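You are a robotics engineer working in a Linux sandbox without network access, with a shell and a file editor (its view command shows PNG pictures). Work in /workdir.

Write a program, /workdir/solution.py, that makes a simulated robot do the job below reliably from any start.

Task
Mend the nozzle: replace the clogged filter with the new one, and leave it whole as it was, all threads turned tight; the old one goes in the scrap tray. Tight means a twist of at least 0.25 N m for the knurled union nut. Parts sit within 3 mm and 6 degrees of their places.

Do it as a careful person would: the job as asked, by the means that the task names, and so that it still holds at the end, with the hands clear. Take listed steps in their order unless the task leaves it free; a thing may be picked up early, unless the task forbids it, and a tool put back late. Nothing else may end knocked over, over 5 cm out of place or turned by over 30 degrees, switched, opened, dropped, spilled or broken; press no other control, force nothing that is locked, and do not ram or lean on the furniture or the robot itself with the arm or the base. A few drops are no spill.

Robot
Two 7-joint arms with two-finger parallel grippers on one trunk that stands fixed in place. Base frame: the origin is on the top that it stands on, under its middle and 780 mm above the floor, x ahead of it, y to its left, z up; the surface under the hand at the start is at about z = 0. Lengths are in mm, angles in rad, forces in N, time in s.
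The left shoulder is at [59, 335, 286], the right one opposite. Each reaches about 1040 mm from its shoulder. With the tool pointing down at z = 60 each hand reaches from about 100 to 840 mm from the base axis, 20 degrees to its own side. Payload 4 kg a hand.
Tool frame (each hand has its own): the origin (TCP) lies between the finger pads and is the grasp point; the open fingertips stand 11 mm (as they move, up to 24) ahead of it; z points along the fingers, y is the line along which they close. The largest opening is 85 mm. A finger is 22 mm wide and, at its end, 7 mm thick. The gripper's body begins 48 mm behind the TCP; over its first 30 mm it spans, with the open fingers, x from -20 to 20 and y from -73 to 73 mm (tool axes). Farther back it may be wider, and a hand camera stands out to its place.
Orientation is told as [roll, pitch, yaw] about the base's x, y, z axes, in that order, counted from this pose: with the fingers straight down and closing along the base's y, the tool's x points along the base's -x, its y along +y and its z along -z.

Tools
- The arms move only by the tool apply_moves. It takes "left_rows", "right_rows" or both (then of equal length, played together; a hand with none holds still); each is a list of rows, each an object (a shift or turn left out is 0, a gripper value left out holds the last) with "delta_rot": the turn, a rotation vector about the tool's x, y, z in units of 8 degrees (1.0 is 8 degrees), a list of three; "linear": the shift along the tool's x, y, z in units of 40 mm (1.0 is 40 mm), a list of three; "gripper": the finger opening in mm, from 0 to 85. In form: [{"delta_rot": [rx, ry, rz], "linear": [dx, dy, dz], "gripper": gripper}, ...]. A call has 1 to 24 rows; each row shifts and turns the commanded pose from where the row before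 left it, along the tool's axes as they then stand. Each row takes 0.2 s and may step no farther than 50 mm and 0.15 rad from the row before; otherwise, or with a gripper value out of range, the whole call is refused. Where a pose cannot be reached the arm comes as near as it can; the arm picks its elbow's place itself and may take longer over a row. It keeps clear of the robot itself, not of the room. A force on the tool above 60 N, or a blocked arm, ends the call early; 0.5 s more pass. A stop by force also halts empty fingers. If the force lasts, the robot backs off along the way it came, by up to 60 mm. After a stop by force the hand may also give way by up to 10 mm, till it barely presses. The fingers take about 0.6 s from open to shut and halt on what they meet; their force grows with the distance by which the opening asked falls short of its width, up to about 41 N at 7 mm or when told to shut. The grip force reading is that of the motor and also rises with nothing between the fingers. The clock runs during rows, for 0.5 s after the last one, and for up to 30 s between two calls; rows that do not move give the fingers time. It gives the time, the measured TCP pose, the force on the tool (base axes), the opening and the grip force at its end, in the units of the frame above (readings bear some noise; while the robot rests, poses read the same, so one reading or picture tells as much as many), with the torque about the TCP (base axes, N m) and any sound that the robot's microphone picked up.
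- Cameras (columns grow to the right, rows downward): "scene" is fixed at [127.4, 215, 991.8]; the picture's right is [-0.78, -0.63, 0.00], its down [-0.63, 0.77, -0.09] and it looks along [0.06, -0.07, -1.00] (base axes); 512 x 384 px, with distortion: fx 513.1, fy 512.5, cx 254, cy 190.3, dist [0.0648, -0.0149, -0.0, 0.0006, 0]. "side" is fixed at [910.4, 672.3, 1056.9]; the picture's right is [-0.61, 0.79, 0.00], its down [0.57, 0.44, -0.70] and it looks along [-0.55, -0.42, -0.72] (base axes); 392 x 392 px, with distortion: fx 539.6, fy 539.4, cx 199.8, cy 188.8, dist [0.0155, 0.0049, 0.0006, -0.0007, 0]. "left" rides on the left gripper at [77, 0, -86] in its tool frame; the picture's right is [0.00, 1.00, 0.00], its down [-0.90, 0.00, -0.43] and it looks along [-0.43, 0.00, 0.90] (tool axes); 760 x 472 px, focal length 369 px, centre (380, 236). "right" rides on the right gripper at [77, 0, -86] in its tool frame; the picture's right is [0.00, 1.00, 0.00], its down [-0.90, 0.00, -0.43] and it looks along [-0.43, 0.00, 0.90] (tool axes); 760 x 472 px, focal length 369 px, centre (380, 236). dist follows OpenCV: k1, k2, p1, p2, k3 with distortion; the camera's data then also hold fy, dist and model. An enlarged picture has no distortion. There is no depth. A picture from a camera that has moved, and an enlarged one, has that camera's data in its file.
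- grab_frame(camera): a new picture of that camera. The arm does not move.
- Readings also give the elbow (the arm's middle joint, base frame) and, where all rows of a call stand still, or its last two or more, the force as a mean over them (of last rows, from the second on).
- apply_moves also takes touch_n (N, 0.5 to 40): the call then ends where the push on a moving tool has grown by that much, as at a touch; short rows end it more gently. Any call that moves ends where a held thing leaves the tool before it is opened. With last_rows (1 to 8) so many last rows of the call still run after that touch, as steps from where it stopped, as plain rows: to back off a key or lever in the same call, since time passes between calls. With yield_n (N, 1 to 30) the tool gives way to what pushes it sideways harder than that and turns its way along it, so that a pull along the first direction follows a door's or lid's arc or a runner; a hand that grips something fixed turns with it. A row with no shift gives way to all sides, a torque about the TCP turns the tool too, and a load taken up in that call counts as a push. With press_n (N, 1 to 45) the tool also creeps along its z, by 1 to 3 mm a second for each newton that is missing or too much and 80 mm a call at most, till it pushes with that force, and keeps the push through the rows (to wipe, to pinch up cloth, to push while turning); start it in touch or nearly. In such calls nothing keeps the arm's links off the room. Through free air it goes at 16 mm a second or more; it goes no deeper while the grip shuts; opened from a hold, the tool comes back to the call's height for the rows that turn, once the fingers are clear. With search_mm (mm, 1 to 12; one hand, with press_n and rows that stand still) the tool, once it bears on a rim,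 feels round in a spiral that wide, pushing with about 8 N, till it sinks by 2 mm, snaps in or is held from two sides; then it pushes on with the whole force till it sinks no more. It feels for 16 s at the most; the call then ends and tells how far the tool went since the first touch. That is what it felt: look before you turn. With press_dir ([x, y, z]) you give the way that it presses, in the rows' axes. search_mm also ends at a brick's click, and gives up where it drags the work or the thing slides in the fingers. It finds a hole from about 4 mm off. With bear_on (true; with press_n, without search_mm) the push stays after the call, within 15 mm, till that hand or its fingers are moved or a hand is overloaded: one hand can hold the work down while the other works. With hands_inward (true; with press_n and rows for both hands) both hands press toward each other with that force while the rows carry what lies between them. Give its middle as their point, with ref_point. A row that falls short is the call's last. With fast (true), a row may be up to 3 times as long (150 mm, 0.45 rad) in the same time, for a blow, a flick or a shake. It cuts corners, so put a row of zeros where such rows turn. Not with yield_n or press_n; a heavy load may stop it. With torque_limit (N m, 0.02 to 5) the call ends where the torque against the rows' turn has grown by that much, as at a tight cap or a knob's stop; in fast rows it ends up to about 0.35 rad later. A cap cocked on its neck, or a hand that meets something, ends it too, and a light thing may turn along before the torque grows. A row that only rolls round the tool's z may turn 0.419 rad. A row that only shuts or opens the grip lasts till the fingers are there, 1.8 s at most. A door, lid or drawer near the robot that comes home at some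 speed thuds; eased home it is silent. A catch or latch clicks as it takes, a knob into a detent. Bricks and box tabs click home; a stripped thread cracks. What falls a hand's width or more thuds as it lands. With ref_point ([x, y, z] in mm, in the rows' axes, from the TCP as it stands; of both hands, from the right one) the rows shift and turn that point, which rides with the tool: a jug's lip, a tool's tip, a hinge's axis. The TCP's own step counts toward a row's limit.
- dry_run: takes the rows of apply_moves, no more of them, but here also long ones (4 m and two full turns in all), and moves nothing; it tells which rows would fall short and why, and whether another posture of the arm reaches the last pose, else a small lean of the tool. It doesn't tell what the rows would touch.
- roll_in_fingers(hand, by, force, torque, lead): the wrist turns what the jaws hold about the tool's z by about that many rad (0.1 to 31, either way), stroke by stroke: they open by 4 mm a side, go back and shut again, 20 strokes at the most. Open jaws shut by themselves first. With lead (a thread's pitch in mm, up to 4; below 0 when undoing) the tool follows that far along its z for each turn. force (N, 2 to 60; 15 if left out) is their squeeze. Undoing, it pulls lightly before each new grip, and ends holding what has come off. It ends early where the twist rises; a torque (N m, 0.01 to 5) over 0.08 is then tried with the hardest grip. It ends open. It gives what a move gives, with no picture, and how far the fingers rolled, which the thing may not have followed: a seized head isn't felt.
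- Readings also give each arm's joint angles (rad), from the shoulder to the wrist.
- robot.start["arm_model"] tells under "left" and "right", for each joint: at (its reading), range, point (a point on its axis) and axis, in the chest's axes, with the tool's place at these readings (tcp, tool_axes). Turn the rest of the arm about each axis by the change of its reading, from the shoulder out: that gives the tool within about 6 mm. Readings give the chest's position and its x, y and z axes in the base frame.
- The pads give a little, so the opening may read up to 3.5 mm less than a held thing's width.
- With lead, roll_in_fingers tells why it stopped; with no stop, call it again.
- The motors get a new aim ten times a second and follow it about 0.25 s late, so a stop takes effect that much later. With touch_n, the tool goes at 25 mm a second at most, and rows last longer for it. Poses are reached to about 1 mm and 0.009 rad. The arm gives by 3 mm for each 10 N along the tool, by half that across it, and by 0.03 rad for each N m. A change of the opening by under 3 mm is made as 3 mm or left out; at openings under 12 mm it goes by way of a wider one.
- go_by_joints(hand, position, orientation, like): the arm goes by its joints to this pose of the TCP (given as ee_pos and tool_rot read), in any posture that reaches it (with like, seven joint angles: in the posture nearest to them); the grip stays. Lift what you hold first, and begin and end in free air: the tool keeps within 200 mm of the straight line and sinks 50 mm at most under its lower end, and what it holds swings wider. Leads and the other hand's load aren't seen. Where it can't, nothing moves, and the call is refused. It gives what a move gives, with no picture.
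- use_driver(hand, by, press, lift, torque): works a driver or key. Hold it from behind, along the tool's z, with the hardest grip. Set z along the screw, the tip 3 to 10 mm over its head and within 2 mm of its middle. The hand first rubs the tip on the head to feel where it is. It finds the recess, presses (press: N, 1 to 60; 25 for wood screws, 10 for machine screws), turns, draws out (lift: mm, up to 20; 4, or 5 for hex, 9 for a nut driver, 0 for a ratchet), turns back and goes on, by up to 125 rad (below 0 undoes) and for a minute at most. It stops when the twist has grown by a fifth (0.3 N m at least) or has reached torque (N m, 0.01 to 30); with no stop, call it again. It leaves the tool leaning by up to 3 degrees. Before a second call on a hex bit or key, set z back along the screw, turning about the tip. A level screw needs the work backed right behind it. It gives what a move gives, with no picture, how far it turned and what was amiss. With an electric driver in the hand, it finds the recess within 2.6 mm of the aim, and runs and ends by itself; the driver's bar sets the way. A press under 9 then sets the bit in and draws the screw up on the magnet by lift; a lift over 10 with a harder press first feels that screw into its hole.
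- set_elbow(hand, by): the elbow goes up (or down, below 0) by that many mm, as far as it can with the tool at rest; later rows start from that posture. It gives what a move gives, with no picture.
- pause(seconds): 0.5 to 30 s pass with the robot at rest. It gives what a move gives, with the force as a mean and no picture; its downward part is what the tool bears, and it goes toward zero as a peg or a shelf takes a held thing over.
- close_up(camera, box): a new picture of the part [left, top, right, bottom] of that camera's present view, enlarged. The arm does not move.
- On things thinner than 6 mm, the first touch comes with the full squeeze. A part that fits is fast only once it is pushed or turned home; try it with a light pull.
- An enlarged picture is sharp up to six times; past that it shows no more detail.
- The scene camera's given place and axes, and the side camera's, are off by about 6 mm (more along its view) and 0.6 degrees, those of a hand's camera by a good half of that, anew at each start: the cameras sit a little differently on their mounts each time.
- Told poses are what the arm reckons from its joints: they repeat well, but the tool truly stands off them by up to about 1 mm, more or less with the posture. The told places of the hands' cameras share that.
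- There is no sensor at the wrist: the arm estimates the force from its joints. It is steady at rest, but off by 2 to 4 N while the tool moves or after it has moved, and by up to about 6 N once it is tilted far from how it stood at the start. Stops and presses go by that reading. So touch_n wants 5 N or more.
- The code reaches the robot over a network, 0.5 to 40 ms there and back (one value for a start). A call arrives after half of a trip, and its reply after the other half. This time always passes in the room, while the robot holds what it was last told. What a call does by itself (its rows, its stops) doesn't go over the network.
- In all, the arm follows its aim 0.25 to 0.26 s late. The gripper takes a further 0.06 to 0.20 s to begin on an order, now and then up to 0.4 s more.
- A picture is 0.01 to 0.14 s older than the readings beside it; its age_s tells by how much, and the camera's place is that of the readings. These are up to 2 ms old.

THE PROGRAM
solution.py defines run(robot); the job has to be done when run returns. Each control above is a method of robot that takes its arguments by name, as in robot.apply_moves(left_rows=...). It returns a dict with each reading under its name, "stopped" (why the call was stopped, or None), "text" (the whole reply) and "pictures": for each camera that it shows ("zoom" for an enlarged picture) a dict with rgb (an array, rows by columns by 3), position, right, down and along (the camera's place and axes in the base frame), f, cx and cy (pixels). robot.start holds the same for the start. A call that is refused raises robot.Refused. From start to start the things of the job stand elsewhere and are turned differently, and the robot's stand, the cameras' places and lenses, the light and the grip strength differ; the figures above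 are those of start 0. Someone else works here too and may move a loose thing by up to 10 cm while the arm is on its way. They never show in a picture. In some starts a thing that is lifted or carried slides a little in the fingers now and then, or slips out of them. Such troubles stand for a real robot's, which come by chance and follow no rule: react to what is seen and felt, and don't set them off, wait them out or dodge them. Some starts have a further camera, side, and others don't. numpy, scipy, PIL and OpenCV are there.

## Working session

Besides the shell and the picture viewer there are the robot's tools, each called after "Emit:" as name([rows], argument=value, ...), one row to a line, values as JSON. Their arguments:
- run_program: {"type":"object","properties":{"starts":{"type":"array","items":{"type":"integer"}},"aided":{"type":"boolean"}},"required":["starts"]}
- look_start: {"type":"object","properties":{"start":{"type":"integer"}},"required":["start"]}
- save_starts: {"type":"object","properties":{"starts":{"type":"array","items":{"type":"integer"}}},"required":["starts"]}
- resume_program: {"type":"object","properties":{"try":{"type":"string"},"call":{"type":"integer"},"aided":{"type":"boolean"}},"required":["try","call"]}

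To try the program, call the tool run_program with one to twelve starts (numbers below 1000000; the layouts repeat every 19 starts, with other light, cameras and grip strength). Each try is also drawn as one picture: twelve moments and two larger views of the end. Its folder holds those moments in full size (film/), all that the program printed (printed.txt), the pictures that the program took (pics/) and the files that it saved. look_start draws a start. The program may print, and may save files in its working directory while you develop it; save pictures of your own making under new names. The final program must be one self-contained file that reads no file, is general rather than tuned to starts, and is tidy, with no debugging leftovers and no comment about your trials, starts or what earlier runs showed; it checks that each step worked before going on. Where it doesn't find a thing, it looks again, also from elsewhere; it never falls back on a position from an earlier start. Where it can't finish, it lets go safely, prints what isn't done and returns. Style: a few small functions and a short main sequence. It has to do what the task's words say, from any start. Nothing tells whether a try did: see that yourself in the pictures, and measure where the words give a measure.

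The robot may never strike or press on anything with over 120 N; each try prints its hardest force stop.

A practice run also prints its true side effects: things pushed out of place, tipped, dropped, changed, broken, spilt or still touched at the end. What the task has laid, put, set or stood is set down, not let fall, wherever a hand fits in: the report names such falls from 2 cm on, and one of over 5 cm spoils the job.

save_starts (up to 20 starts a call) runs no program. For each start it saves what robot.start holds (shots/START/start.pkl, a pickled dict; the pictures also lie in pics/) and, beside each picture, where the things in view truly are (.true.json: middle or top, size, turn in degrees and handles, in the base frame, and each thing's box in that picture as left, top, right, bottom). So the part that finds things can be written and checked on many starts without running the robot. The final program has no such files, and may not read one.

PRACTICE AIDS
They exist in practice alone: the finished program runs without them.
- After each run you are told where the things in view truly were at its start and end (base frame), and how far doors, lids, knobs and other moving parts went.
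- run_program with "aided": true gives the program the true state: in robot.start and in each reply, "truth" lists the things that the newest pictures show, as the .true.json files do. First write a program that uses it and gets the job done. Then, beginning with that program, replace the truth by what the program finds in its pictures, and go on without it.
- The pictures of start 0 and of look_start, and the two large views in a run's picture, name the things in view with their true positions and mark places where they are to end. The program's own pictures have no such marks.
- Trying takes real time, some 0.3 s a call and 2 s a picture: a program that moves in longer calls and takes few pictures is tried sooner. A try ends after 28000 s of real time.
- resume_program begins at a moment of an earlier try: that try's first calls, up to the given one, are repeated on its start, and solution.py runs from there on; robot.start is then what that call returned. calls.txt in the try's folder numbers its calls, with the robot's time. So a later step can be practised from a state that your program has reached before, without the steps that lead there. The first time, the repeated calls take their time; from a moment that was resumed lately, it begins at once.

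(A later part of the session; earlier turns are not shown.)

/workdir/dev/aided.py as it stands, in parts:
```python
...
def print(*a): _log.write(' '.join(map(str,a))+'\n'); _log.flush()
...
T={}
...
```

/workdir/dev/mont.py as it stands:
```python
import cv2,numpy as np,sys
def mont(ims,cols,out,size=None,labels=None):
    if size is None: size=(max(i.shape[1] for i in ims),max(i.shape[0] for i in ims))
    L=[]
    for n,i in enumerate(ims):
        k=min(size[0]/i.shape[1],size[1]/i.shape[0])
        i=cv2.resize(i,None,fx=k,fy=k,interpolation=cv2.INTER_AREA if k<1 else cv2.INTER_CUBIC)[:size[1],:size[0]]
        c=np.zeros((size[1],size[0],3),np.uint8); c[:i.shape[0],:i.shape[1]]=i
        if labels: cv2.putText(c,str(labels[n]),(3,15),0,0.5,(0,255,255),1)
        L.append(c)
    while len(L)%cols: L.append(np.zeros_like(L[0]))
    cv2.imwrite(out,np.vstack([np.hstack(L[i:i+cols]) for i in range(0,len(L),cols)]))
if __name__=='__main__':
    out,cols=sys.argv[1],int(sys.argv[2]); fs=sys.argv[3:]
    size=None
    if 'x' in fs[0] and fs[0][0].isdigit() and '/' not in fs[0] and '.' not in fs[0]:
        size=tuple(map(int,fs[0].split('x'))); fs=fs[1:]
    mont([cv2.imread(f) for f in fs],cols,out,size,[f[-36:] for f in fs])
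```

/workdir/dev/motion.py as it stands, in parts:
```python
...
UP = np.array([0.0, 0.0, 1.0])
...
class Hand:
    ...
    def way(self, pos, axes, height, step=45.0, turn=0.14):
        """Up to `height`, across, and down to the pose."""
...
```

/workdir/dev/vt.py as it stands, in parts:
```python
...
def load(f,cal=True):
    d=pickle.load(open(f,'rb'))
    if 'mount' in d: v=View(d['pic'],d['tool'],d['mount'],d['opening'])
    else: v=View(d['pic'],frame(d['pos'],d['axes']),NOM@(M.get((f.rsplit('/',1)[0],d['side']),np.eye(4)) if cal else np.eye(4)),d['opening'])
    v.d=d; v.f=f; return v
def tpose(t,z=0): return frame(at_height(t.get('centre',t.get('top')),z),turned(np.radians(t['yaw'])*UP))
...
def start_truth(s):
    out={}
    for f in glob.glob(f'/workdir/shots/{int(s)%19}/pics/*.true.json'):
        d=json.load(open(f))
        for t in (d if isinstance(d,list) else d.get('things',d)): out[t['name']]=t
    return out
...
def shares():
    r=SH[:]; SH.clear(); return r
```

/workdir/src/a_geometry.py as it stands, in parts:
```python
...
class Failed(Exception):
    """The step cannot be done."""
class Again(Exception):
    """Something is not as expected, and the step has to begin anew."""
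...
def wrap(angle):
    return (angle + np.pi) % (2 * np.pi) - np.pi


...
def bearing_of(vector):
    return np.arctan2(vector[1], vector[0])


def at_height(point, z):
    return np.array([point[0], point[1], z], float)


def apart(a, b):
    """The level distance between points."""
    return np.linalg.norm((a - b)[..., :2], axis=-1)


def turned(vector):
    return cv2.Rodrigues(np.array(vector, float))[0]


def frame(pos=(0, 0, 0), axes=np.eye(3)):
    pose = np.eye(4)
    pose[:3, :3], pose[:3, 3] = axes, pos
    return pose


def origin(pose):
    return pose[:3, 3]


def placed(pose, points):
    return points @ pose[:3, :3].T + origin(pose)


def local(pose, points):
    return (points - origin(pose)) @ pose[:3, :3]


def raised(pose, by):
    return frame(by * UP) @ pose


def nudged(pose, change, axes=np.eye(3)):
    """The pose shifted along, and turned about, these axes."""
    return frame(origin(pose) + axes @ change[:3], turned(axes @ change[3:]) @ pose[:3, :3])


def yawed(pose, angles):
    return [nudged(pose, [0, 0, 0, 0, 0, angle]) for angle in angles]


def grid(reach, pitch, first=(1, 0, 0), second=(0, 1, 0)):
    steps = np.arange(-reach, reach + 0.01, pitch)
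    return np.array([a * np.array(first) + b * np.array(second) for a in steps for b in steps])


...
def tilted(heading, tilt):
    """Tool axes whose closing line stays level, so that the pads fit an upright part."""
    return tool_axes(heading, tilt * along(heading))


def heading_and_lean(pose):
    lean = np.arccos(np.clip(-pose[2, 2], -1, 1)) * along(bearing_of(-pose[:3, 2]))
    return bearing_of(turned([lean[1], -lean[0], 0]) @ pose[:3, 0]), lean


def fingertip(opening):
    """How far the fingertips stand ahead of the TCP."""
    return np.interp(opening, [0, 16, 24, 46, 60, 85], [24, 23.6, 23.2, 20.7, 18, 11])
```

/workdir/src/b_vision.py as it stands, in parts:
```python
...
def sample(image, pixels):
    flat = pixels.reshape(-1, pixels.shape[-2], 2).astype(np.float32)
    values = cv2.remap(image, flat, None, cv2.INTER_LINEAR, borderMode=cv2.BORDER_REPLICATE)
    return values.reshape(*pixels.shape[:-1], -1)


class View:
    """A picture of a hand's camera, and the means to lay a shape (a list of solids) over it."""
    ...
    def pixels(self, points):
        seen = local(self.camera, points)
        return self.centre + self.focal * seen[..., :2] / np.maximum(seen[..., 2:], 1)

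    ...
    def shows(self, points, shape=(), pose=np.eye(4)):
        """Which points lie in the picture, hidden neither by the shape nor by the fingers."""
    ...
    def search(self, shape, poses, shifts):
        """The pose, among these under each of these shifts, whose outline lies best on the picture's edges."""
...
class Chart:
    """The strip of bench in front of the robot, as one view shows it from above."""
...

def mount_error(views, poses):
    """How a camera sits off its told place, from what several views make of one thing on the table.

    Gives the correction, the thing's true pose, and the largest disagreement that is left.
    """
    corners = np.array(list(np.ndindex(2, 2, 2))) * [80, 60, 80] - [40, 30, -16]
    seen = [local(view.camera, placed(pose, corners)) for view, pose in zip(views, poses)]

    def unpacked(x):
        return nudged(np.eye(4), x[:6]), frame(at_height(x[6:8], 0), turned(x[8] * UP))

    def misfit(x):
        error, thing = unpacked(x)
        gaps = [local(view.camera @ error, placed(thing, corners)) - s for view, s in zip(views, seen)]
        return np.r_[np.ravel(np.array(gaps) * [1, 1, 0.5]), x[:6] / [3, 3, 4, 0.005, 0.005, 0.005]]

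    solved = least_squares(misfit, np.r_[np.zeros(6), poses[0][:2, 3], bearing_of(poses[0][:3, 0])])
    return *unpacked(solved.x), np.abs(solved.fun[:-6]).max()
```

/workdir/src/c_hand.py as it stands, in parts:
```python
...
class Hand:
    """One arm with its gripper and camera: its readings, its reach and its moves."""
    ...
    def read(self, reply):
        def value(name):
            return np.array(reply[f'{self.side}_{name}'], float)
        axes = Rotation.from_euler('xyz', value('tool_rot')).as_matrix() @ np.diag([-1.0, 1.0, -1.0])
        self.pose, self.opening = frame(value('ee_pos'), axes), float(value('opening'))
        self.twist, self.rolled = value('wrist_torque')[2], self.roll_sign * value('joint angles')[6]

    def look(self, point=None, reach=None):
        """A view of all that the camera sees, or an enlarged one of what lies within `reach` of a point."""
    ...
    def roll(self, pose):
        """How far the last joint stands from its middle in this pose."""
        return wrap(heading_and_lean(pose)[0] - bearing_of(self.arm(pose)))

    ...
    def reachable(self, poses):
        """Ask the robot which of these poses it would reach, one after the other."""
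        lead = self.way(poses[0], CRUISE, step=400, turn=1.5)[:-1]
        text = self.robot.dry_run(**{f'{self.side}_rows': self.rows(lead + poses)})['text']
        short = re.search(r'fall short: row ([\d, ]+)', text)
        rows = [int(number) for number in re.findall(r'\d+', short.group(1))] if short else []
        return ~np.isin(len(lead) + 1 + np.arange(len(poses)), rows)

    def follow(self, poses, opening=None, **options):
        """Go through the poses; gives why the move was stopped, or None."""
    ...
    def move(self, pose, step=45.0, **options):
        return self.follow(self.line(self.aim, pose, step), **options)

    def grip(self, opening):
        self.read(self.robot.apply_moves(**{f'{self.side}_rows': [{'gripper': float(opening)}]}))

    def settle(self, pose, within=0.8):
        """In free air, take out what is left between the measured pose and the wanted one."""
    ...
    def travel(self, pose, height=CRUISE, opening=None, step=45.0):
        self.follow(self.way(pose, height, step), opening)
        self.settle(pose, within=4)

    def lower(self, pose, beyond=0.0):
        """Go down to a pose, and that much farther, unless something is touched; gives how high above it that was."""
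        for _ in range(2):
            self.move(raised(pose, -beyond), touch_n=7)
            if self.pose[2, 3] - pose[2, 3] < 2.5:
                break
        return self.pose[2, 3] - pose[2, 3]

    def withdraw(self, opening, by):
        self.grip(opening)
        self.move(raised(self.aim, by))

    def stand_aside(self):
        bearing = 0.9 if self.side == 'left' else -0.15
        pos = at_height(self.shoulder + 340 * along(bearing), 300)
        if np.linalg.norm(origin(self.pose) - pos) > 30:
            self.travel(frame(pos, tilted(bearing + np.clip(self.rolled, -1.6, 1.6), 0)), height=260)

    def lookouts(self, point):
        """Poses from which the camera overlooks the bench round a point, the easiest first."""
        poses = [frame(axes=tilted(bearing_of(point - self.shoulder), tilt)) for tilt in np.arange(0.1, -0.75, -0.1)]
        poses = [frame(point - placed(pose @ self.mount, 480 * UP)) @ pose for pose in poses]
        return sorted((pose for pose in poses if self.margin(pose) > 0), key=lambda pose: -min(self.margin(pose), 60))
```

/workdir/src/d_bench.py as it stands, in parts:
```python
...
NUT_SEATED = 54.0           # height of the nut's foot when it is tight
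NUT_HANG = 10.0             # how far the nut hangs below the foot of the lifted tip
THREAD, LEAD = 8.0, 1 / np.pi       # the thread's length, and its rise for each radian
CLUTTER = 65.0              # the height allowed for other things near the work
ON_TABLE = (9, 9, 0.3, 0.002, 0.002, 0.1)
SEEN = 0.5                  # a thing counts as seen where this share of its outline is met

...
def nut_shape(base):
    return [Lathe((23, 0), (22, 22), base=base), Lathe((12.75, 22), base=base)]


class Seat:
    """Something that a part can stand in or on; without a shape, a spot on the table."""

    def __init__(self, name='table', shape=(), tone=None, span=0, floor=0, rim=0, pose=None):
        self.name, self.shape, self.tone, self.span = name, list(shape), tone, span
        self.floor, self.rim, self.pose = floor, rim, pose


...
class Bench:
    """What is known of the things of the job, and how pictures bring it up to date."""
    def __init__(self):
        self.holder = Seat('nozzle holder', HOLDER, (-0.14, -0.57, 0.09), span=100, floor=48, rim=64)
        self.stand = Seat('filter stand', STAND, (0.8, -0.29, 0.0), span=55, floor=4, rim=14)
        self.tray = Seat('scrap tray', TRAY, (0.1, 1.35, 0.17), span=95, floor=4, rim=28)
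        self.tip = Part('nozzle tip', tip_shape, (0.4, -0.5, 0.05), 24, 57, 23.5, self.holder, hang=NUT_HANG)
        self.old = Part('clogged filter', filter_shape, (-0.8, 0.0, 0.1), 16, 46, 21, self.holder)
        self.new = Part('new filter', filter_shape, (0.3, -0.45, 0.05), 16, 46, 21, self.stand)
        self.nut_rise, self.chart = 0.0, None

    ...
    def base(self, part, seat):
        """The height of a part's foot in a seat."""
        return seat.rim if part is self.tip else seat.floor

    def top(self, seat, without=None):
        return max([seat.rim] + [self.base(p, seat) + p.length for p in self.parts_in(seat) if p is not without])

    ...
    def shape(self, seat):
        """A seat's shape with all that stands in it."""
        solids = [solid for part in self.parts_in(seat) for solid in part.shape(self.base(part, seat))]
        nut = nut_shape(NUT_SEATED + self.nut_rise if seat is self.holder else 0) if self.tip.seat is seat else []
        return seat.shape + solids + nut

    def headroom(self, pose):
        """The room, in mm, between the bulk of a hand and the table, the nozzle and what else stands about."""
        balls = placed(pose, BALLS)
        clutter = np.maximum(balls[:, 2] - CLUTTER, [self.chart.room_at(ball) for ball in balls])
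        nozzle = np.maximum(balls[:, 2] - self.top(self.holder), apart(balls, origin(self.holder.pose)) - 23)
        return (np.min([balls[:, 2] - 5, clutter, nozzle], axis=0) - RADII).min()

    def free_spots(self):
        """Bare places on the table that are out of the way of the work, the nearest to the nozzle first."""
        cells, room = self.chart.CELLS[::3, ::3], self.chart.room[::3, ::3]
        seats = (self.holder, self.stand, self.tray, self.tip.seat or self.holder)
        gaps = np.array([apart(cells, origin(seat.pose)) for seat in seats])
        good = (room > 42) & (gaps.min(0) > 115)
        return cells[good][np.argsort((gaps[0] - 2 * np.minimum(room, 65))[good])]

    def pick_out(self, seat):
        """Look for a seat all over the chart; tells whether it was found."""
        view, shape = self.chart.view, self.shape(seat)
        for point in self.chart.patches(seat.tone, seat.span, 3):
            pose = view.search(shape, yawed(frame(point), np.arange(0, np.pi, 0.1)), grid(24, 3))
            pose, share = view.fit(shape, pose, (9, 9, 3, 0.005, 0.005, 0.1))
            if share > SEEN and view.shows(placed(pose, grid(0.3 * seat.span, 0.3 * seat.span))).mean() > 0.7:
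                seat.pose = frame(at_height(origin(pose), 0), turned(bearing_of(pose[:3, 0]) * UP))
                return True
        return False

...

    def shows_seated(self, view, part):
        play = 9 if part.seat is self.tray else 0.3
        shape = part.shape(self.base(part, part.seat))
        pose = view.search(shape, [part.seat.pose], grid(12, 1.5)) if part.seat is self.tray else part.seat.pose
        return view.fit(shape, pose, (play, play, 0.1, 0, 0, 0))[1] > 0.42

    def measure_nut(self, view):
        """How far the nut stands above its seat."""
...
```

View /tmp/a.png

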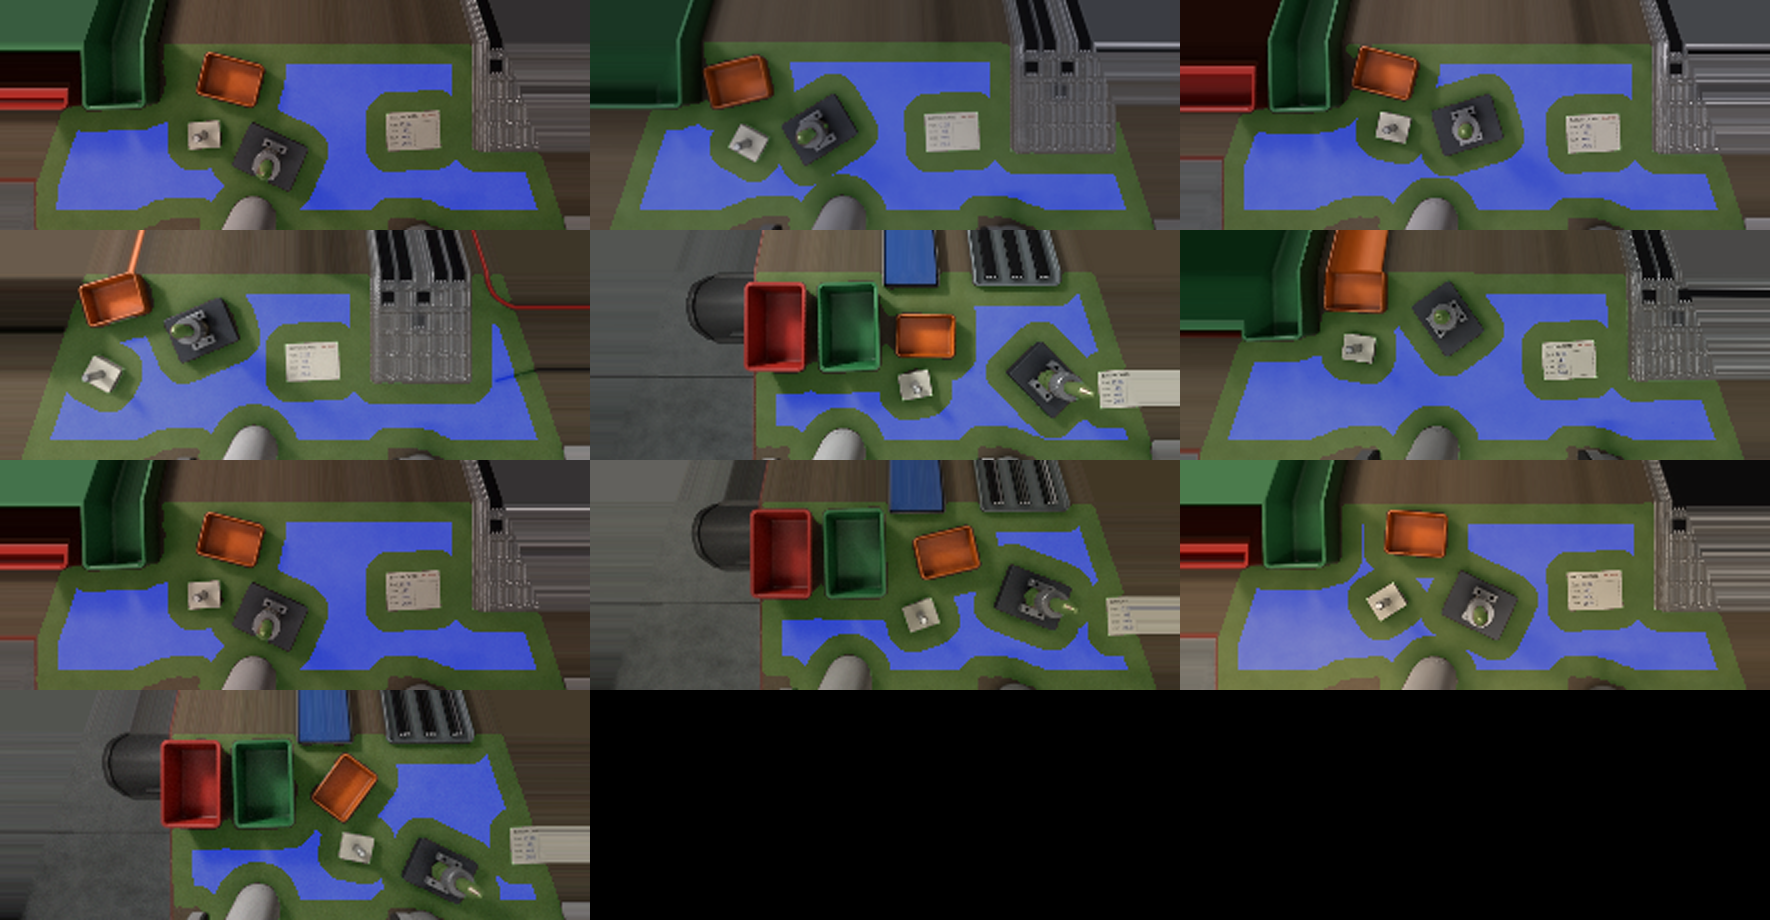

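```bash
cd /workdir && cat > /tmp/t10.py <<'E'
exec(open('/workdir/dev/vt.py').read())
def patches(self, tone, span, count,sl):
    tones = sample(self.tones, self.view.pixels(self.CELLS + 15 * UP)) - self.table
    like = (abs(tones - tone) < [sl, 0.12 + 0.25 * abs(tone[1]), 0.25]).all(2) * self.shown * 1.0
    inner, outer = (ndimage.gaussian_filter(like, k * span / self.PITCH) for k in (0.35, 0.7))
    score = inner - 1.1 * outer
    peaks = (score == ndimage.maximum_filter(score, 7)) & (score > 0.03)
    return self.CELLS[peaks][np.argsort(-score[peaks])[:count]],np.sort(score[peaks])[::-1][:count]
for f in sorted(glob.glob('/workdir/runs/0*/v0[01]_over.pkl')):
    v=load(f,False); T=start_truth(f.split('start')[1].split('/')[0]); b=Bench(); t=time.time(); b.chart=Chart(v); out=[]
    for seat,k in((b.holder,'nozzle tip'),(b.stand,'new filter'),(b.tray,'scrap tray')):
        tp=tpose(T[k]); P,s=patches(b.chart,seat.tone,seat.span,3,.6 if seat is not b.stand else .45)
        if not v.shows(origin(tp)[None])[0]: out.append(f'--- {s}'); continue
        d=apart(P,origin(tp)); d0=apart(b.chart.patches(seat.tone,seat.span,3),origin(tp))
        out.append('old %d new #%d %d %s sh %.2f'%(d0.min(),d.argmin(),d.min(),s,v.fit(b.shape(seat),v.search(b.shape(seat),[tp],grid(10,1)),(9,9,3,.005,.005,.1))[1]))
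    print(f[-22:-9],' | '.join(out))
E
python3 /tmp/t10.py
```

```text
8_start14/v00 old 27 new #1 8 [0.37 0.3  0.22] sh 0.64 | --- [0.34 0.34 0.22] | old 16 new #0 16 [0.35] sh 0.89
8_start14/v01 old 31 new #1 12 [0.35 0.3  0.19] sh 0.68 | old 3 new #0 3 [0.39 0.34 0.33] sh 0.77 | old 4 new #0 2 [0.4] sh 0.88
8_start17/v00 --- [0.37 0.26 0.24] | --- [0.34 0.34 0.15] | --- []
8_start17/v01 old 28 new #0 13 [0.33 0.28 0.26] sh 0.56 | old 6 new #2 231 [0.34 0.34 0.34] sh 0.74 | old 7 new #0 2 [0.37] sh 0.82
10_start1/v00 old 30 new #1 11 [0.38 0.31 0.23] sh 0.71 | --- [0.34 0.34 0.17] | --- [0.17]
10_start1/v01 old 30 new #1 15 [0.35 0.31 0.23] sh 0.74 | old 2 new #0 4 [0.35 0.34 0.34] sh 0.67 | old 11 new #0 7 [0.39] sh 0.82
0_start10/v00 --- [0.25 0.24 0.18] | --- [0.34 0.34 0.31] | --- []
0_start10/v01 old 30 new #0 12 [0.31 0.26 0.25] sh 0.61 | old 9 new #0 8 [0.36 0.34 0.34] sh 0.75 | old 9 new #0 5 [0.34] sh 0.89
0_start12/v00 --- [0.33 0.31 0.23] | old 11 new #0 7 [0.4  0.33 0.23] sh 0.75 | old 4 new #0 8 [0.37] sh 0.81
0_start12/v01 old 34 new #0 15 [0.31 0.24 0.16] sh 0.66 | old 4 new #0 3 [0.41 0.38 0.32] sh 0.78 | old 4 new #0 4 [0.37] sh 0.88
0_start13/v00 old 25 new #0 7 [0.32 0.31 0.24] sh 0.77 | --- [0.34 0.34 0.2 ] | --- []
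0_start13/v01 old 26 new #0 8 [0.35 0.32 0.32] sh 0.77 | old 11 new #2 254 [0.34 0.34 0.34] sh 0.80 | old 8 new #0 8 [0.36] sh 0.91
0_start14/v00 old 27 new #1 8 [0.36 0.29 0.23] sh 0.63 | --- [0.34 0.34 0.21] | old 16 new #0 16 [0.35] sh 0.89
0_start14/v01 old 31 new #1 12 [0.35 0.3  0.19] sh 0.68 | old 3 new #0 3 [0.39 0.34 0.33] sh 0.77 | old 4 new #0 4 [0.4] sh 0.88
10_start2/v00 old 45 new #1 35 [0.3  0.29 0.27] sh 0.67 | old 11 new #0 11 [0.4  0.35 0.32] sh 0.74 | old 14 new #0 10 [0.39] sh 0.80
10_start2/v01 old 26 new #0 10 [0.31 0.23 0.12] sh 0.65 | old 12 new #1 12 [0.41 0.4  0.32] sh 0.76 | old 9 new #0 9 [0.39] sh 0.86
10_start3/v00 old 34 new #1 18 [0.36 0.3  0.22] sh 0.72 | --- [0.34 0.34 0.23] | old 10 new #0 10 [0.38] sh 0.90
10_start3/v01 old 32 new #1 15 [0.37 0.3  0.23] sh 0.74 | old 5 new #0 2 [0.35 0.33 0.33] sh 0.86 | old 6 new #0 4 [0.39] sh 0.87
10_start8/v00 old 52 new #2 378 [0.33 0.3  0.27] sh 0.67 | old 16 new #0 13 [0.41 0.41 0.38] sh 0.73 | old 17 new #0 8 [0.34] sh 0.70
10_start8/v01 old 36 new #0 18 [0.31 0.24 0.12] sh 0.64 | old 6 new #0 6 [0.41 0.41 0.32] sh 0.66 | old 6 new #0 6 [0.38] sh 0.66
```

```bash
cd /workdir && python3 - <<'E'
s=open('src/b_vision.py').read()
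a=s.index('    def patches('); b=s.index('def mount_error')
s=s[:a]+'''    def patches(self, tone, size, height):
        """The likeliest poses of an oblong patch at this height that differs from the table by `tone`."""
        tones = sample(self.tones, self.view.pixels(self.CELLS + height * UP)) - self.table
        like = (abs(tones - tone) < [0.6, 0.12 + 0.25 * abs(tone[1]), 0.25]).all(2) & self.shown
        yaws, scores = np.arange(0, np.pi, 0.15), []
        for pose in yawed(frame(), yaws):
            outside = (abs(local(pose, grid(25 * self.PITCH, self.PITCH)))[:, :2] - np.divide(size, 2)).max(1)
            within, around = outside < 0, (outside > 2) & (outside < 16)
            kernel = within / within.sum() - around / around.sum()
            scores.append(cv2.filter2D(like.astype(float), -1, kernel.reshape(51, 51)))
        score, yaw = np.max(scores, axis=0), yaws[np.argmax(scores, axis=0)]
        peaks = np.argwhere((score == ndimage.maximum_filter(score, max(size) // 3)) & (score > 0.35))
        return [frame(self.CELLS[i, j], turned(yaw[i, j] * UP)) for i, j in sorted(peaks, key=lambda p: -score[tuple(p)])]


'''+s[b:]
open('src/b_vision.py','w').write(s)
E
cat > /tmp/t10.py <<'E'
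exec(open('/workdir/dev/vt.py').read())
for f in sorted(glob.glob('/workdir/runs/0*/v0[01]_over.pkl')):
    v=load(f,False); T=start_truth(f.split('start')[1].split('/')[0]); b=Bench(); t=time.time(); b.chart=Chart(v); out=[]
    for seat,k,size,h in((b.holder,'nozzle tip',(120,90),14),(b.stand,'new filter',(60,50),14),(b.tray,'scrap tray',(110,80),24)):
        tp=tpose(T[k]); P=b.chart.patches(seat.tone,size,h)
        if not v.shows(origin(tp)[None])[0]: out.append(f'--- {len(P)}'); continue
        d=apart(np.array([origin(p) for p in P]),origin(tp)); i=d.argmin()
        out.append('#%d/%d %dmm %.2f'%(i,len(P),d[i],wrap(2*(bearing_of(P[i][:3,0])-bearing_of(tp[:3,0])))/2))
    print(f[-22:-9],'%.1f'%(time.time()-t),' | '.join(out))
E
python3 /tmp/t10.py
```

```text
8_start14/v00 1.3 #1/6 4mm 0.05 | --- 9 | #0/1 20mm -1.03
8_start14/v01 1.2 #0/2 1mm 0.05 | #0/12 3mm 0.01 | #0/1 2mm 0.02
8_start17/v00 1.2 --- 9 | --- 10 | --- 0
8_start17/v01 1.2 #0/5 1mm -0.03 | #0/11 3mm -0.01 | #0/1 2mm -0.02
10_start1/v00 1.2 #0/5 3mm 0.08 | --- 13 | --- 0
10_start1/v01 1.3 #0/3 5mm -0.07 | #0/12 4mm 0.01 | #0/1 5mm 0.02
0_start10/v00 1.2 --- 5 | --- 9 | --- 0
0_start10/v01 1.3 #0/4 1mm -0.02 | #0/8 4mm -0.01 | #0/1 1mm -0.05
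0_start12/v00 1.3 --- 5 | #0/4 4mm 0.05 | #0/1 5mm -0.05
0_start12/v01 1.3 #0/3 3mm -0.02 | #0/5 3mm 0.05 | #0/1 4mm -0.05
0_start13/v00 1.2 #0/7 6mm -0.01 | --- 11 | --- 0
0_start13/v01 1.2 #0/4 4mm -0.01 | #0/7 3mm 0.09 | #0/1 4mm -0.02
0_start14/v00 1.3 #1/6 4mm 0.05 | --- 9 | #0/1 16mm -1.03
0_start14/v01 1.3 #0/3 1mm 0.05 | #0/9 3mm 0.01 | #0/1 2mm 0.02
10_start2/v00 1.2 #0/11 18mm -0.00 | #0/5 11mm 0.05 | #0/1 10mm 0.00
10_start2/v01 1.3 #0/3 12mm -0.00 | #0/10 8mm 0.05 | #0/1 9mm 0.00
10_start3/v00 1.3 #0/7 3mm 0.07 | --- 10 | #0/1 6mm 0.02
10_start3/v01 1.3 #0/3 1mm 0.07 | #0/11 2mm -0.03 | #0/1 4mm 0.02
10_start8/v00 1.3 #1/6 18mm 0.07 | #0/7 13mm -0.03 | #0/1 6mm 0.05
10_start8/v01 1.3 #0/3 7mm -0.08 | #0/7 3mm -0.03 | #0/1 6mm 0.05
```

```bash
cd /workdir && python3 - <<'E'
s=open('src/d_bench.py').read()
s=s.replace("""    def __init__(self, name='table', shape=(), tone=None, span=0, floor=0, rim=0, pose=None):
        self.name, self.shape, self.tone, self.span = name, list(shape), tone, span
""","""    def __init__(self, name='table', shape=(), tone=None, size=(46, 46), floor=0, rim=0, pose=None):
        self.name, self.shape, self.tone, self.size = name, list(shape), tone, size
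""")
s=s.replace("span=100,","size=(120, 90),").replace("span=55,","size=(60, 50),").replace("span=95,","size=(110, 80),")
a=s.index('    def pick_out('); b=s.index('    def shows_seated')
s=s[:a]+'''    def sight(self, hand, seat, guess):
        """Look closely for a seat near a pose, and note where it is; gives the view, or None if it isn't there."""
        view = hand.look(at_height(origin(guess), self.top(seat) / 2), 28 + 0.3 * seat.size[0])
        shape, level = self.shape(seat), frame(at_height(origin(guess), 0), turned(bearing_of(guess[:3, 0]) * UP))
        pose = view.search(shape, yawed(level, np.linspace(-0.24, 0.24, 7 if seat.shape else 1)), grid(20, 2))
        pose, share = view.fit(shape, pose, ON_TABLE if hand.calibrated else NEAR_TABLE)
        if share < SEEN:
            return None
        seat.pose = pose
        return view

'''+s[b:]
s=s.replace("ON_TABLE = (9, 9, 0.3, 0.002, 0.002, 0.1)\n","ON_TABLE, NEAR_TABLE = (9, 9, 0.3, 0.002, 0.002, 0.1), (9, 9, 5, 0.01, 0.01, 0.1)\n")
open('src/d_bench.py','w').write(s)
E
cat > src/e_job.py <<'E'


# ---------------------------------------------------------------- the job

SPINS = yawed(frame(), np.radians(range(0, 360, 15)))
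TILTS = np.radians(range(-40, 41, 5))
HOVER = 45.0                # a part is looked at from this far above its grasp
OVER_NOZZLE = 74.0          # and the whole nozzle from this far above the nut's grasp
TIGHT = 0.35                # the twist that counts as tight: 0.25 N m and the reading's noise


def pinch(part, tilt):
    """The tool's pose in a part's frame, with the pads on the part and their lowest corner at its waist."""
    axes = tilted(0, tilt)
    pads = part.waist + 10 * np.cos(tilt) + 11 * abs(np.sin(tilt))
    return frame(pads * UP - (fingertip(part.width) - 10) * axes[:, 2], axes)


class Job:
    def __init__(self, robot):
        self.bench = Bench()
        self.hands = [Hand(robot, 'left'), Hand(robot, 'right')]
        self.hand = self.hands[0]
        self.held = self.grasp = self.source = None

    # ------------------------------------------------------------ looking

    def use(self, hand):
        for other in self.hands:
            if other is not hand:
                other.stand_aside()
        self.hand = hand

    def overlook(self, point):
        """Chart the bench round a point; tells whether the hand could get a view of it."""
        for pose in self.hand.lookouts(at_height(point, 0)):
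            if self.hand.reachable([pose]).all():
                self.hand.travel(pose, height=260, opening=None if self.held else 85)
                self.bench.chart = Chart(self.hand.look())
                return True
        return False

    def find(self, *seats):
        """Look for seats from above: first round where they last were, then all along the bench."""
        bench, missing = self.bench, list(seats)
        points = [origin(seat.pose) for seat in seats if seat.pose is not None]
        points += [self.hands[0].shoulder + (x, y, 0) for x, y in ((160, 0), (200, -300), (200, 250), (300, -100))]
        for point in points:
            if missing and self.overlook(point):
                for seat in list(missing):
                    guesses = bench.chart.patches(seat.tone, seat.size, min(seat.rim, 20))
                    if any(bench.sight(self.hand, seat, guess) for guess in guesses[:3]):
                        missing.remove(seat)
        if missing:
            raise Failed(f'the {missing[0].name} was not found')

    def look_at(self, seat):
        """Make sure of a seat's place from where the hand is; gives the view."""
        before = origin(seat.pose)
        view = self.bench.sight(self.hand, seat, seat.pose)
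        if view is None:
            self.find(seat)
        if view is None or apart(before, origin(seat.pose)) > (8 if self.hand.calibrated else 25):
            raise Again(f'the {seat.name} was not where it had been')
        return view

    def calibrate(self):
        """Find how the camera sits on the hand, by looking at the holder from three sides."""
        hand, holder, views, poses = self.hand, self.bench.holder, [], []
        if hand.calibrated:
            return
        rise = OVER_NOZZLE if self.bench.tip.seat is holder else OVER_NOZZLE - 20
        tilt, first, last = self.plan_strokes([hand], rise)
        for heading in np.linspace(first, last, 3)[::-1 if hand.rolled > 0 else 1]:
            hand.travel(self.nut_pose(heading, tilt, rise), height=rise + 78, opening=85)
            views.append(self.look_at(holder))
            poses.append(holder.pose)
        error, holder.pose, disagreement = mount_error(views, poses)
        if disagreement > 2:
            raise Again('the views of the holder disagree')
        hand.mount, hand.calibrated = hand.mount @ error, True

    # ------------------------------------------------------------ the nut

    def nut_pose(self, heading, tilt, rise):
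        axes = tilted(heading, tilt)
        return frame(at_height(origin(self.bench.holder.pose), NUT_SEATED + 13.5 + rise) - 10.5 * axes[:, 2], axes)

    def plan_strokes(self, hands, rise):
        """Take the hand that swings farthest round the nozzle; gives its tilt and its first and last heading."""
        def longest(headings, good):
            labels, count = ndimage.label(good)
            return max((headings[labels == k + 1] for k in range(count)), key=len, default=[])

        options = []
        for hand in hands:
            headings = bearing_of(origin(self.bench.holder.pose) - hand.shoulder) + np.linspace(-2, 2, 17)
            for tilt in TILTS:
                sweep = longest(headings, [hand.margin(self.nut_pose(h, tilt, rise)) > 0 for h in headings])
                worth = len(sweep) * (0.5 - 0.5 * abs(tilt) if tilt else 1) + (hand is self.hand)
                options += [(worth, hand, tilt, sweep)] if len(sweep) > 3 else []
        for _, hand, tilt, sweep in sorted(options, key=lambda option: -option[0]):
            self.use(hand)
            sweep = longest(sweep, hand.reachable([self.nut_pose(h, tilt, rise) for h in sweep]))
            if len(sweep) > 3:
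                return tilt, sweep[0], sweep[-1]
        raise Failed('the nozzle is out of reach')

    def swing(self, start, end, tilt, step, **options):
        """Roll the hand round the nozzle; when it grips the nut, it follows the thread."""
        hand, bench = self.hand, self.bench
        lead = LEAD if hand.opening < 50 else 0
        headings = np.linspace(start, end, int(abs(end - start) / (min(step, 0.14) if tilt else step)) + 2)[1:]
        rises = np.clip(bench.nut_rise + lead * (headings - start), 0, THREAD)
        stopped = hand.follow([self.nut_pose(h, tilt, rise) for h, rise in zip(headings, rises)], **options)
        middle = (start + end) / 2
        reached = middle + wrap(heading_and_lean(hand.aim)[0] - middle)
        bench.nut_rise = np.clip(bench.nut_rise + lead * (reached - start), 0, THREAD)
        return reached, stopped

    def tightening_stroke(self, heading, end, tilt):
        """Turn the gripped nut down; where it resists, feel the twist at rest. Tells whether it is tight."""
        hand = self.hand
        while heading > end + 0.05:
            near_seat = self.bench.nut_rise < LEAD * (heading - end) + 0.6
            heading, stopped = self.swing(heading, end, tilt, 0.1 if near_seat else 0.24, torque_limit=0.45)
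            if not stopped:
                self.idle_twists.append(hand.twist)
            for _ in range(3 if stopped else 0):
                heading, _ = self.swing(heading, heading - 0.05, tilt, 0.1)
                if hand.twist - np.median(self.idle_twists[:7]) > TIGHT:
                    return True
        return False

    def turn_nut(self, undo):
        """Turn the nut stroke by stroke, off its thread or until it is tight; tells whether it came tight."""
        bench = self.bench
        tilt, first, last = self.plan_strokes(self.hands, THREAD / 2)
        hand, (first, last) = self.hand, (first, last) if undo else (last, first)
        self.calibrate()
        hand.travel(self.nut_pose(first, tilt, OVER_NOZZLE), height=150, opening=66)
        bench.measure_nut(self.look_at(bench.holder))
        hand.move(self.nut_pose(first, tilt, bench.nut_rise + 30))
        blocked = hand.lower(self.nut_pose(first, tilt, bench.nut_rise)) > 4
        to_go = (THREAD - bench.nut_rise) / LEAD + 3.5 if undo else bench.nut_rise / LEAD + 4 * np.pi
        tight, self.idle_twists = False, [hand.twist]
        while to_go > 0.1 and not tight and not blocked:
            hand.settle(self.nut_pose(first, tilt, bench.nut_rise), within=1.0)
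            hand.grip(0)
            blocked = not 41 < hand.opening < 49
            end = min(last, first + to_go) if undo else last
            if undo and not blocked:
                self.swing(first, end, tilt, 0.24)
            elif not blocked:
                tight = self.tightening_stroke(first, end, tilt)
            hand.grip(58)
            to_go -= abs(end - first)
            if to_go > 0.1 and not tight and not blocked:
                self.swing(end, first, tilt, 0.4)
        hand.move(raised(hand.aim, OVER_NOZZLE - bench.nut_rise), opening=66)
        bench.measure_nut(self.look_at(bench.holder))
        if blocked:
            raise Again('the fingers did not get hold of the nut')
        return tight

    def undo_nut(self):
        self.turn_nut(undo=True)
        if self.bench.nut_rise < THREAD - 1.5:
            raise Again('the nut is still on its thread')

    def tighten_nut(self):
        if not self.turn_nut(undo=False):
            raise Again('the nut did not come tight')
        if self.bench.nut_rise > 2:
            self.undo_nut()
            raise Again('the nut jammed before it was down')

    # ------------------------------------------------------------ the parts

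    def approach(self, hand, part, seat, grasp, roll):
        """The best tool pose that holds a part in a seat by this grasp, and what it costs."""
        best = np.inf, None
        site, lift = self.bench.site(part, seat), max(HOVER, self.bench.lift(part, seat))
        for spin in SPINS:
            pose = site @ spin @ grasp
            margin = min(hand.margin(pose), hand.margin(raised(pose, lift)))
            if margin > 0 and self.bench.headroom(pose) > 0:
                cost = (0.1 * max(0, abs(hand.roll(pose)) - 1.5) + 0.02 * abs(hand.roll(pose) - roll)
                        + 0.004 * max(0, 20 - margin))
                best = min(best, (cost, pose), key=lambda option: option[0])
        return best

    def plan_transfer(self, part, seat):
        """Take the hand that brings a part to a seat with the least tilt; gives its pose for the grasp."""
        options = []
        for hand in self.hands:
            for tilt in TILTS:
                cost, take = self.approach(hand, part, part.seat, pinch(part, tilt), hand.rolled)
                if take is not None:
                    more, put = self.approach(hand, part, seat, pinch(part, tilt), hand.roll(take))
                    if put is not None:
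                        options.append((cost + more + abs(tilt) + 0.1 * (hand is not self.hand), hand, take, put))
        for _, hand, *poses in sorted(options, key=lambda option: option[0]):
            self.use(hand)
            if all(hand.reachable([raised(pose, HOVER), pose]).all() for pose in poses):
                return poses[0]
        raise Failed(f'no hand can bring the {part.name} to the {seat.name}')

    def pick(self, part, seat):
        """Take a part out of its seat, by a grasp that will do for the next seat too."""
        bench, source = self.bench, part.seat
        take = self.plan_transfer(part, seat)
        hand, grasp = self.hand, np.linalg.inv(bench.site(part, source)) @ take
        self.calibrate()
        hand.travel(raised(bench.site(part, source) @ grasp, HOVER), opening=70)
        self.check_seated(part)
        take = bench.site(part, source) @ grasp
        hand.move(raised(take, 38), opening=part.width + 22)
        hand.settle(raised(take, 38))
        if hand.lower(take) < 4:
            hand.grip(0)
        if abs(hand.opening - part.width) > 4:
            hand.withdraw(part.width + 22, HOVER)
            raise Again(f'the fingers did not get hold of the {part.name}')
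        self.grasp = np.linalg.inv(bench.site(part, source)) @ hand.pose
        if hand.move(raised(take, 14), touch_n=12) and hand.opening > part.width - 4 and hand.pose[2, 3] < take[2, 3] + 11:
            hand.move(take, step=3)
            hand.withdraw(part.width + 22, HOVER)
            if part is bench.tip and source is bench.holder:
                self.undo_nut()
            raise Again(f'the {part.name} did not come free')
        self.held, self.source, part.seat = part, source, None
        hand.move(raised(take, bench.lift(part, source)), step=15)
        self.check_held()

    def check_seated(self, part):
        if not self.bench.shows_seated(self.look_at(part.seat), part):
            raise Failed(f'the {part.name} is not in the {part.seat.name}')

    def check_held(self):
        """See how the part lies in the fingers; if it has left them, take it to be back in its seat."""
        hand, part = self.hand, self.held
        pose = hand.pose @ np.linalg.inv(self.grasp)
        view = hand.look(placed(pose, part.length / 2 * UP), 48)
        pose, share = self.bench.fit_held(view, part, pose)
        hand.grip(0)
        if hand.opening < part.width - 5:
            self.held, part.seat = None, self.source
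            hand.move(raised(hand.aim, 20), opening=70)
            raise Again(f'the {part.name} slipped out of the fingers')
        if share > SEEN:
            self.grasp = np.linalg.inv(pose) @ view.tool

    def place(self, seat):
        """Carry the held part to a seat and set it down there."""
        bench, hand, part = self.bench, self.hand, self.held
        lift = bench.lift(part, seat)
        put = self.approach(hand, part, seat, self.grasp, hand.rolled)[1]
        if put is None and seat is not self.source:
            self.place(self.source)
        if put is None:
            raise Again(f'the {seat.name} needs another grasp')
        foot = max(CLUTTER, bench.top(bench.holder)) + part.hang + 15
        hand.follow(hand.way(raised(put, lift), put[2, 3] - bench.base(part, seat) + foot, step=30))
        self.check_held()
        if seat.shape:
            self.look_at(seat)
        put = min((bench.site(part, seat) @ spin @ self.grasp for spin in SPINS), key=lambda p: abs(p - put)[:3, :3].sum())
        hand.travel(raised(put, lift - 6), height=0)
        hand.settle(raised(put, lift - 6), within=0.6)
        short = hand.lower(put, beyond=4)
        if short > 4.5 and hand.opening > part.width - 5:
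            hand.move(raised(put, lift), step=15)
            raise Again(f'the {part.name} did not go down into the {seat.name}')
        hand.withdraw(part.width + 18, HOVER)
        self.held, part.seat = None, seat
        if part is bench.tip:
            bench.nut_rise = THREAD
        hand.grip(70)
        self.check_seated(part)

    def transfer(self, part, seat):
        if part.seat is seat:
            return
        if self.held is None:
            self.pick(part, seat)
        self.place(seat)

    def set_aside(self, part):
        if self.held is None:
            self.overlook(origin(part.seat.pose))
        grasp = pinch(part, 0) if self.held is None else self.grasp
        for hand in sorted(self.hands, key=lambda hand: hand is not self.hand):
            for point in self.bench.free_spots():
                spot = Seat(pose=frame(point))
                if self.approach(hand, part, spot, grasp, 0)[0] < 0.03:
                    return self.transfer(part, spot)
        raise Failed(f'there is no room for the {part.name} on the table')

    def leave(self):
        """Set down what is still held, and take the hands away."""
        if self.held:
            try:
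                self.place(self.source)
            except (Again, Failed):
                if self.held:
                    self.hand.lower(raised(self.hand.aim, 25 - self.hand.aim[2, 3]))
                    self.hand.grip(self.held.width + 18)
        self.hand.stand_aside()


def persist(step, *arguments):
    for _ in range(8):
        try:
            return step(*arguments)
        except Again as why:
            print(f'{str(why).capitalize()}; trying again.')
    raise Failed('it went wrong too often')


def run(robot):
    job = Job(robot)
    bench = job.bench
    steps = [('find the nozzle, the new filter and the tray', job.find, bench.holder, bench.stand, bench.tray),
             ('undo the union nut', job.undo_nut),
             ('take off the tip with the nut', job.set_aside, bench.tip),
             ('put the clogged filter in the scrap tray', job.transfer, bench.old, bench.tray),
             ('put in the new filter', job.transfer, bench.new, bench.holder),
             ('put the tip back', job.transfer, bench.tip, bench.holder),
             ('tighten the union nut', job.tighten_nut)]
    try:
        while steps:
            persist(*steps[0][1:])
            steps.pop(0)
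        print('The nozzle is mended.')
    except (Failed, robot.Refused) as why:
        print(f'Stopped: {why}. Not done: ' + '; '.join(step[0] for step in steps) + '.')
    try:
        job.leave()
    except (Again, robot.Refused) as why:
        print(f'The hands may not be clear: {why}.')
E
cat > src/z_dev.py <<'E'


import pickle, time, builtins, traceback
_log=open('log.txt','w'); np.set_printoptions(precision=2,suppress=True,linewidth=200)
def log(*a): _log.write(' '.join(map(str,a))+'\n'); _log.flush()
def print(*a): log('PRINT',*a); builtins.print(*a)
def _truth(r): return {t['name']:t for t in r.get('truth',[]) if 'bristle' not in t['name']}
_SHORT={'knurled union nut':'nut','nozzle tip':'tip','clogged filter':'old','new filter':'new','nozzle holder':'holder','filter stand':'stand','orange tray':'tray'}
_LAST={}
def _tr(r):
    out=[]
    for k,t in _truth(r).items():
        if k in _SHORT:
            s=f"{_SHORT[k]} {[int(v) for v in t['centre']]} y{t['yaw']:.0f} t{t['tilt']}"
            if _LAST.get(k)!=s: out.append(s)
            _LAST[k]=s
    return '; '.join(out)
_read=Hand.read
def _rd(s,r):
    _read(s,r)
    ex=[l[:110] for l in r['text'].split('\n') if not l.startswith(('left','right','chest','time_s'))]
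    h,l=heading_and_lean(s.pose); j=r[s.side+'_joint angles']
    log(f"  t{r['time_s']} {s.side[0]} p{origin(s.pose)} h{h:.2f} l{np.linalg.norm(l):.3f} o{s.opening} F{r[s.side+'_contact_force']} Tz{s.twist} q3 {j[2]} q7 {j[6]}",ex or '',_tr(r))
Hand.read=_rd
_N=[0]; _vi=View.__init__
def _vinit(s,picture,tool,mount,opening):
    _vi(s,picture,tool,mount,opening); s.d=dict(pic=picture,tool=tool,mount=mount,opening=opening,fits=[])
View.__init__=_vinit
_look=Hand.look
def _lk(s,*a):
    v=_look(s,*a); v.name=f'v{_N[0]:02d}_{traceback.extract_stack()[-2].name}.pkl'; _N[0]+=1
    pickle.dump(v.d,open(v.name,'wb')); log('  PIC',v.name); return v
Hand.look=_lk
_fit=View.fit
def _ft(s,shape,start,*a):
    p,sh=_fit(s,shape,start,*a); who=traceback.extract_stack()[-2].name
    log(f'  FIT {who} n{len(shape)} share {sh:.2f} at {origin(p)} yaw {np.degrees(bearing_of(p[:3,0])):.1f} tilt {np.degrees(np.arccos(min(1,p[2,2]))):.1f} moved {origin(p)-origin(start)}')
    s.d['fits'].append(([(type(x).__name__,x.__dict__) for x in shape],p,sh)); pickle.dump(s.d,open(s.name,'wb')); return p,sh
View.fit=_ft
def _trace(cls,name):
    f=getattr(cls,name)
    def g(s,*a,**k):
        log('>>',name,[getattr(x,'name','') for x in a],k or ''); r=f(s,*a,**k)
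        if name in('plan_strokes','turn_nut'): log('<<',name,s.hand.side,r,'rise %.2f'%s.bench.nut_rise)
        return r
    setattr(cls,name,g)
for _n in 'find calibrate plan_strokes turn_nut pick place check_held leave'.split(): _trace(Job,_n)
_me=mount_error
def mount_error(*a):
    r=_me(*a); log('  MOUNT',origin(r[0]),'holder',origin(r[1]),'res %.2f'%r[2]); return r
_re=Hand.reachable
def _reach(s,p):
    r=_re(s,p)
    if not r.all(): log('  DRY',s.side,r.astype(int),origin(p[0]))
    return r
Hand.reachable=_reach
E
cat >> src/d_bench.py <<'E'

    def fit_held(self, view, part, expected):
        """The pose of a part between the fingers, and the share of its outline that was met."""
        shape, axes = part.shape(0) + (nut_shape(-NUT_HANG) if part is self.tip else []), view.tool[:3, :3]
        pads = frame(placed(view.tool, 13 * UP))
        swung = [nudged(pads, [0, 0, 0, 0, angle, 0], axes) @ np.linalg.inv(pads) @ expected
                 for angle in np.linspace(-0.36, 0.36, 13)]
        slid = view.search(shape, swung, grid(14, 1, axes[:, 0], axes[:, 2]))
        still = view.fit(shape, expected, (0.7, 0.7, 1.5, 0.01, 0.02, 0), axes)
        moved = view.fit(shape, slid, (4, 0.7, 4, 0.01, 0.1, 0), axes)
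        return moved if moved[1] > still[1] + 0.05 else still
E
cat > /tmp/t11.py <<'E'
exec(open('/workdir/dev/vt.py').read())
for run in sorted(glob.glob('/workdir/runs/010*'))+['/workdir/runs/008_start17']:
    out=[]
    for f in sorted(glob.glob(run+'/v*_nut_p*.pkl')):
        v=load(f); T=v.d['truth']; b=Bench(); true=T['knurled union nut']['foot_top_z'][0]-54; b.nut_rise=4
        class H: calibrated=True; look=lambda *a: v
        b.sight(H,b.holder,tpose(T['nozzle holder'])); b.measure_nut(v); out.append('%d: %.1f %s'%(true,b.nut_rise,shares()))
    print(run[-7:],' | '.join(out))
E
python3 /tmp/t11.py
```

```text
_start1 0: -0.2 [0.67, 0.61] | 8: 8.1 [0.68, 0.53] | 8: 8.3 [0.64, 0.6] | 0: -0.3 [0.62, 0.52]
start10 0: -0.3 [0.7, 0.6] | 8: 9.2 [0.65, 0.54] | 8: 8.4 [0.68, 0.52] | 0: -0.4 [0.7, 0.56]
start12 0: -0.3 [0.73, 0.63] | 8: 8.3 [0.72, 0.61]
start13 0: -0.7 [0.72, 0.63] | 8: 6.8 [0.71, 0.57]
start14 0: -0.6 [0.75, 0.66] | 8: 7.1 [0.72, 0.64]
_start2 0: -0.3 [0.69, 0.58] | 8: 7.4 [0.7, 0.65] | 8: 7.7 [0.69, 0.62] | 0: -0.7 [0.69, 0.62]
_start3 0: -0.5 [0.73, 0.69] | 8: 8.7 [0.71, 0.61] | 8: 7.6 [0.67, 0.51] | 0: 0.8 [0.69, 0.57]
_start8 0: -0.3 [0.71, 0.64] | 8: 8.8 [0.7, 0.62]
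start17 0: -0.4 [0.62, 0.6] | 8: 7.6 [0.62, 0.54] | 8: 7.2 [0.6, 0.47] | 0: -0.8 [0.55, 0.52]
```

```bash
cd /workdir && sed -i 's/^SEEN = 0.5 /SEEN = 0.45/' src/d_bench.py && sed -i 's/nut_rise < THREAD - 1.5/nut_rise < THREAD - 2.5/' src/e_job.py && cat src/*.py > solution.py && python3 -c "import ast;ast.parse(open('solution.py').read())" && wc -l src/*.py
```

```text
  106 src/a_geometry.py
  213 src/b_vision.py
  153 src/c_hand.py
  133 src/d_bench.py
  341 src/e_job.py
   56 src/z_dev.py
 1002 total
```

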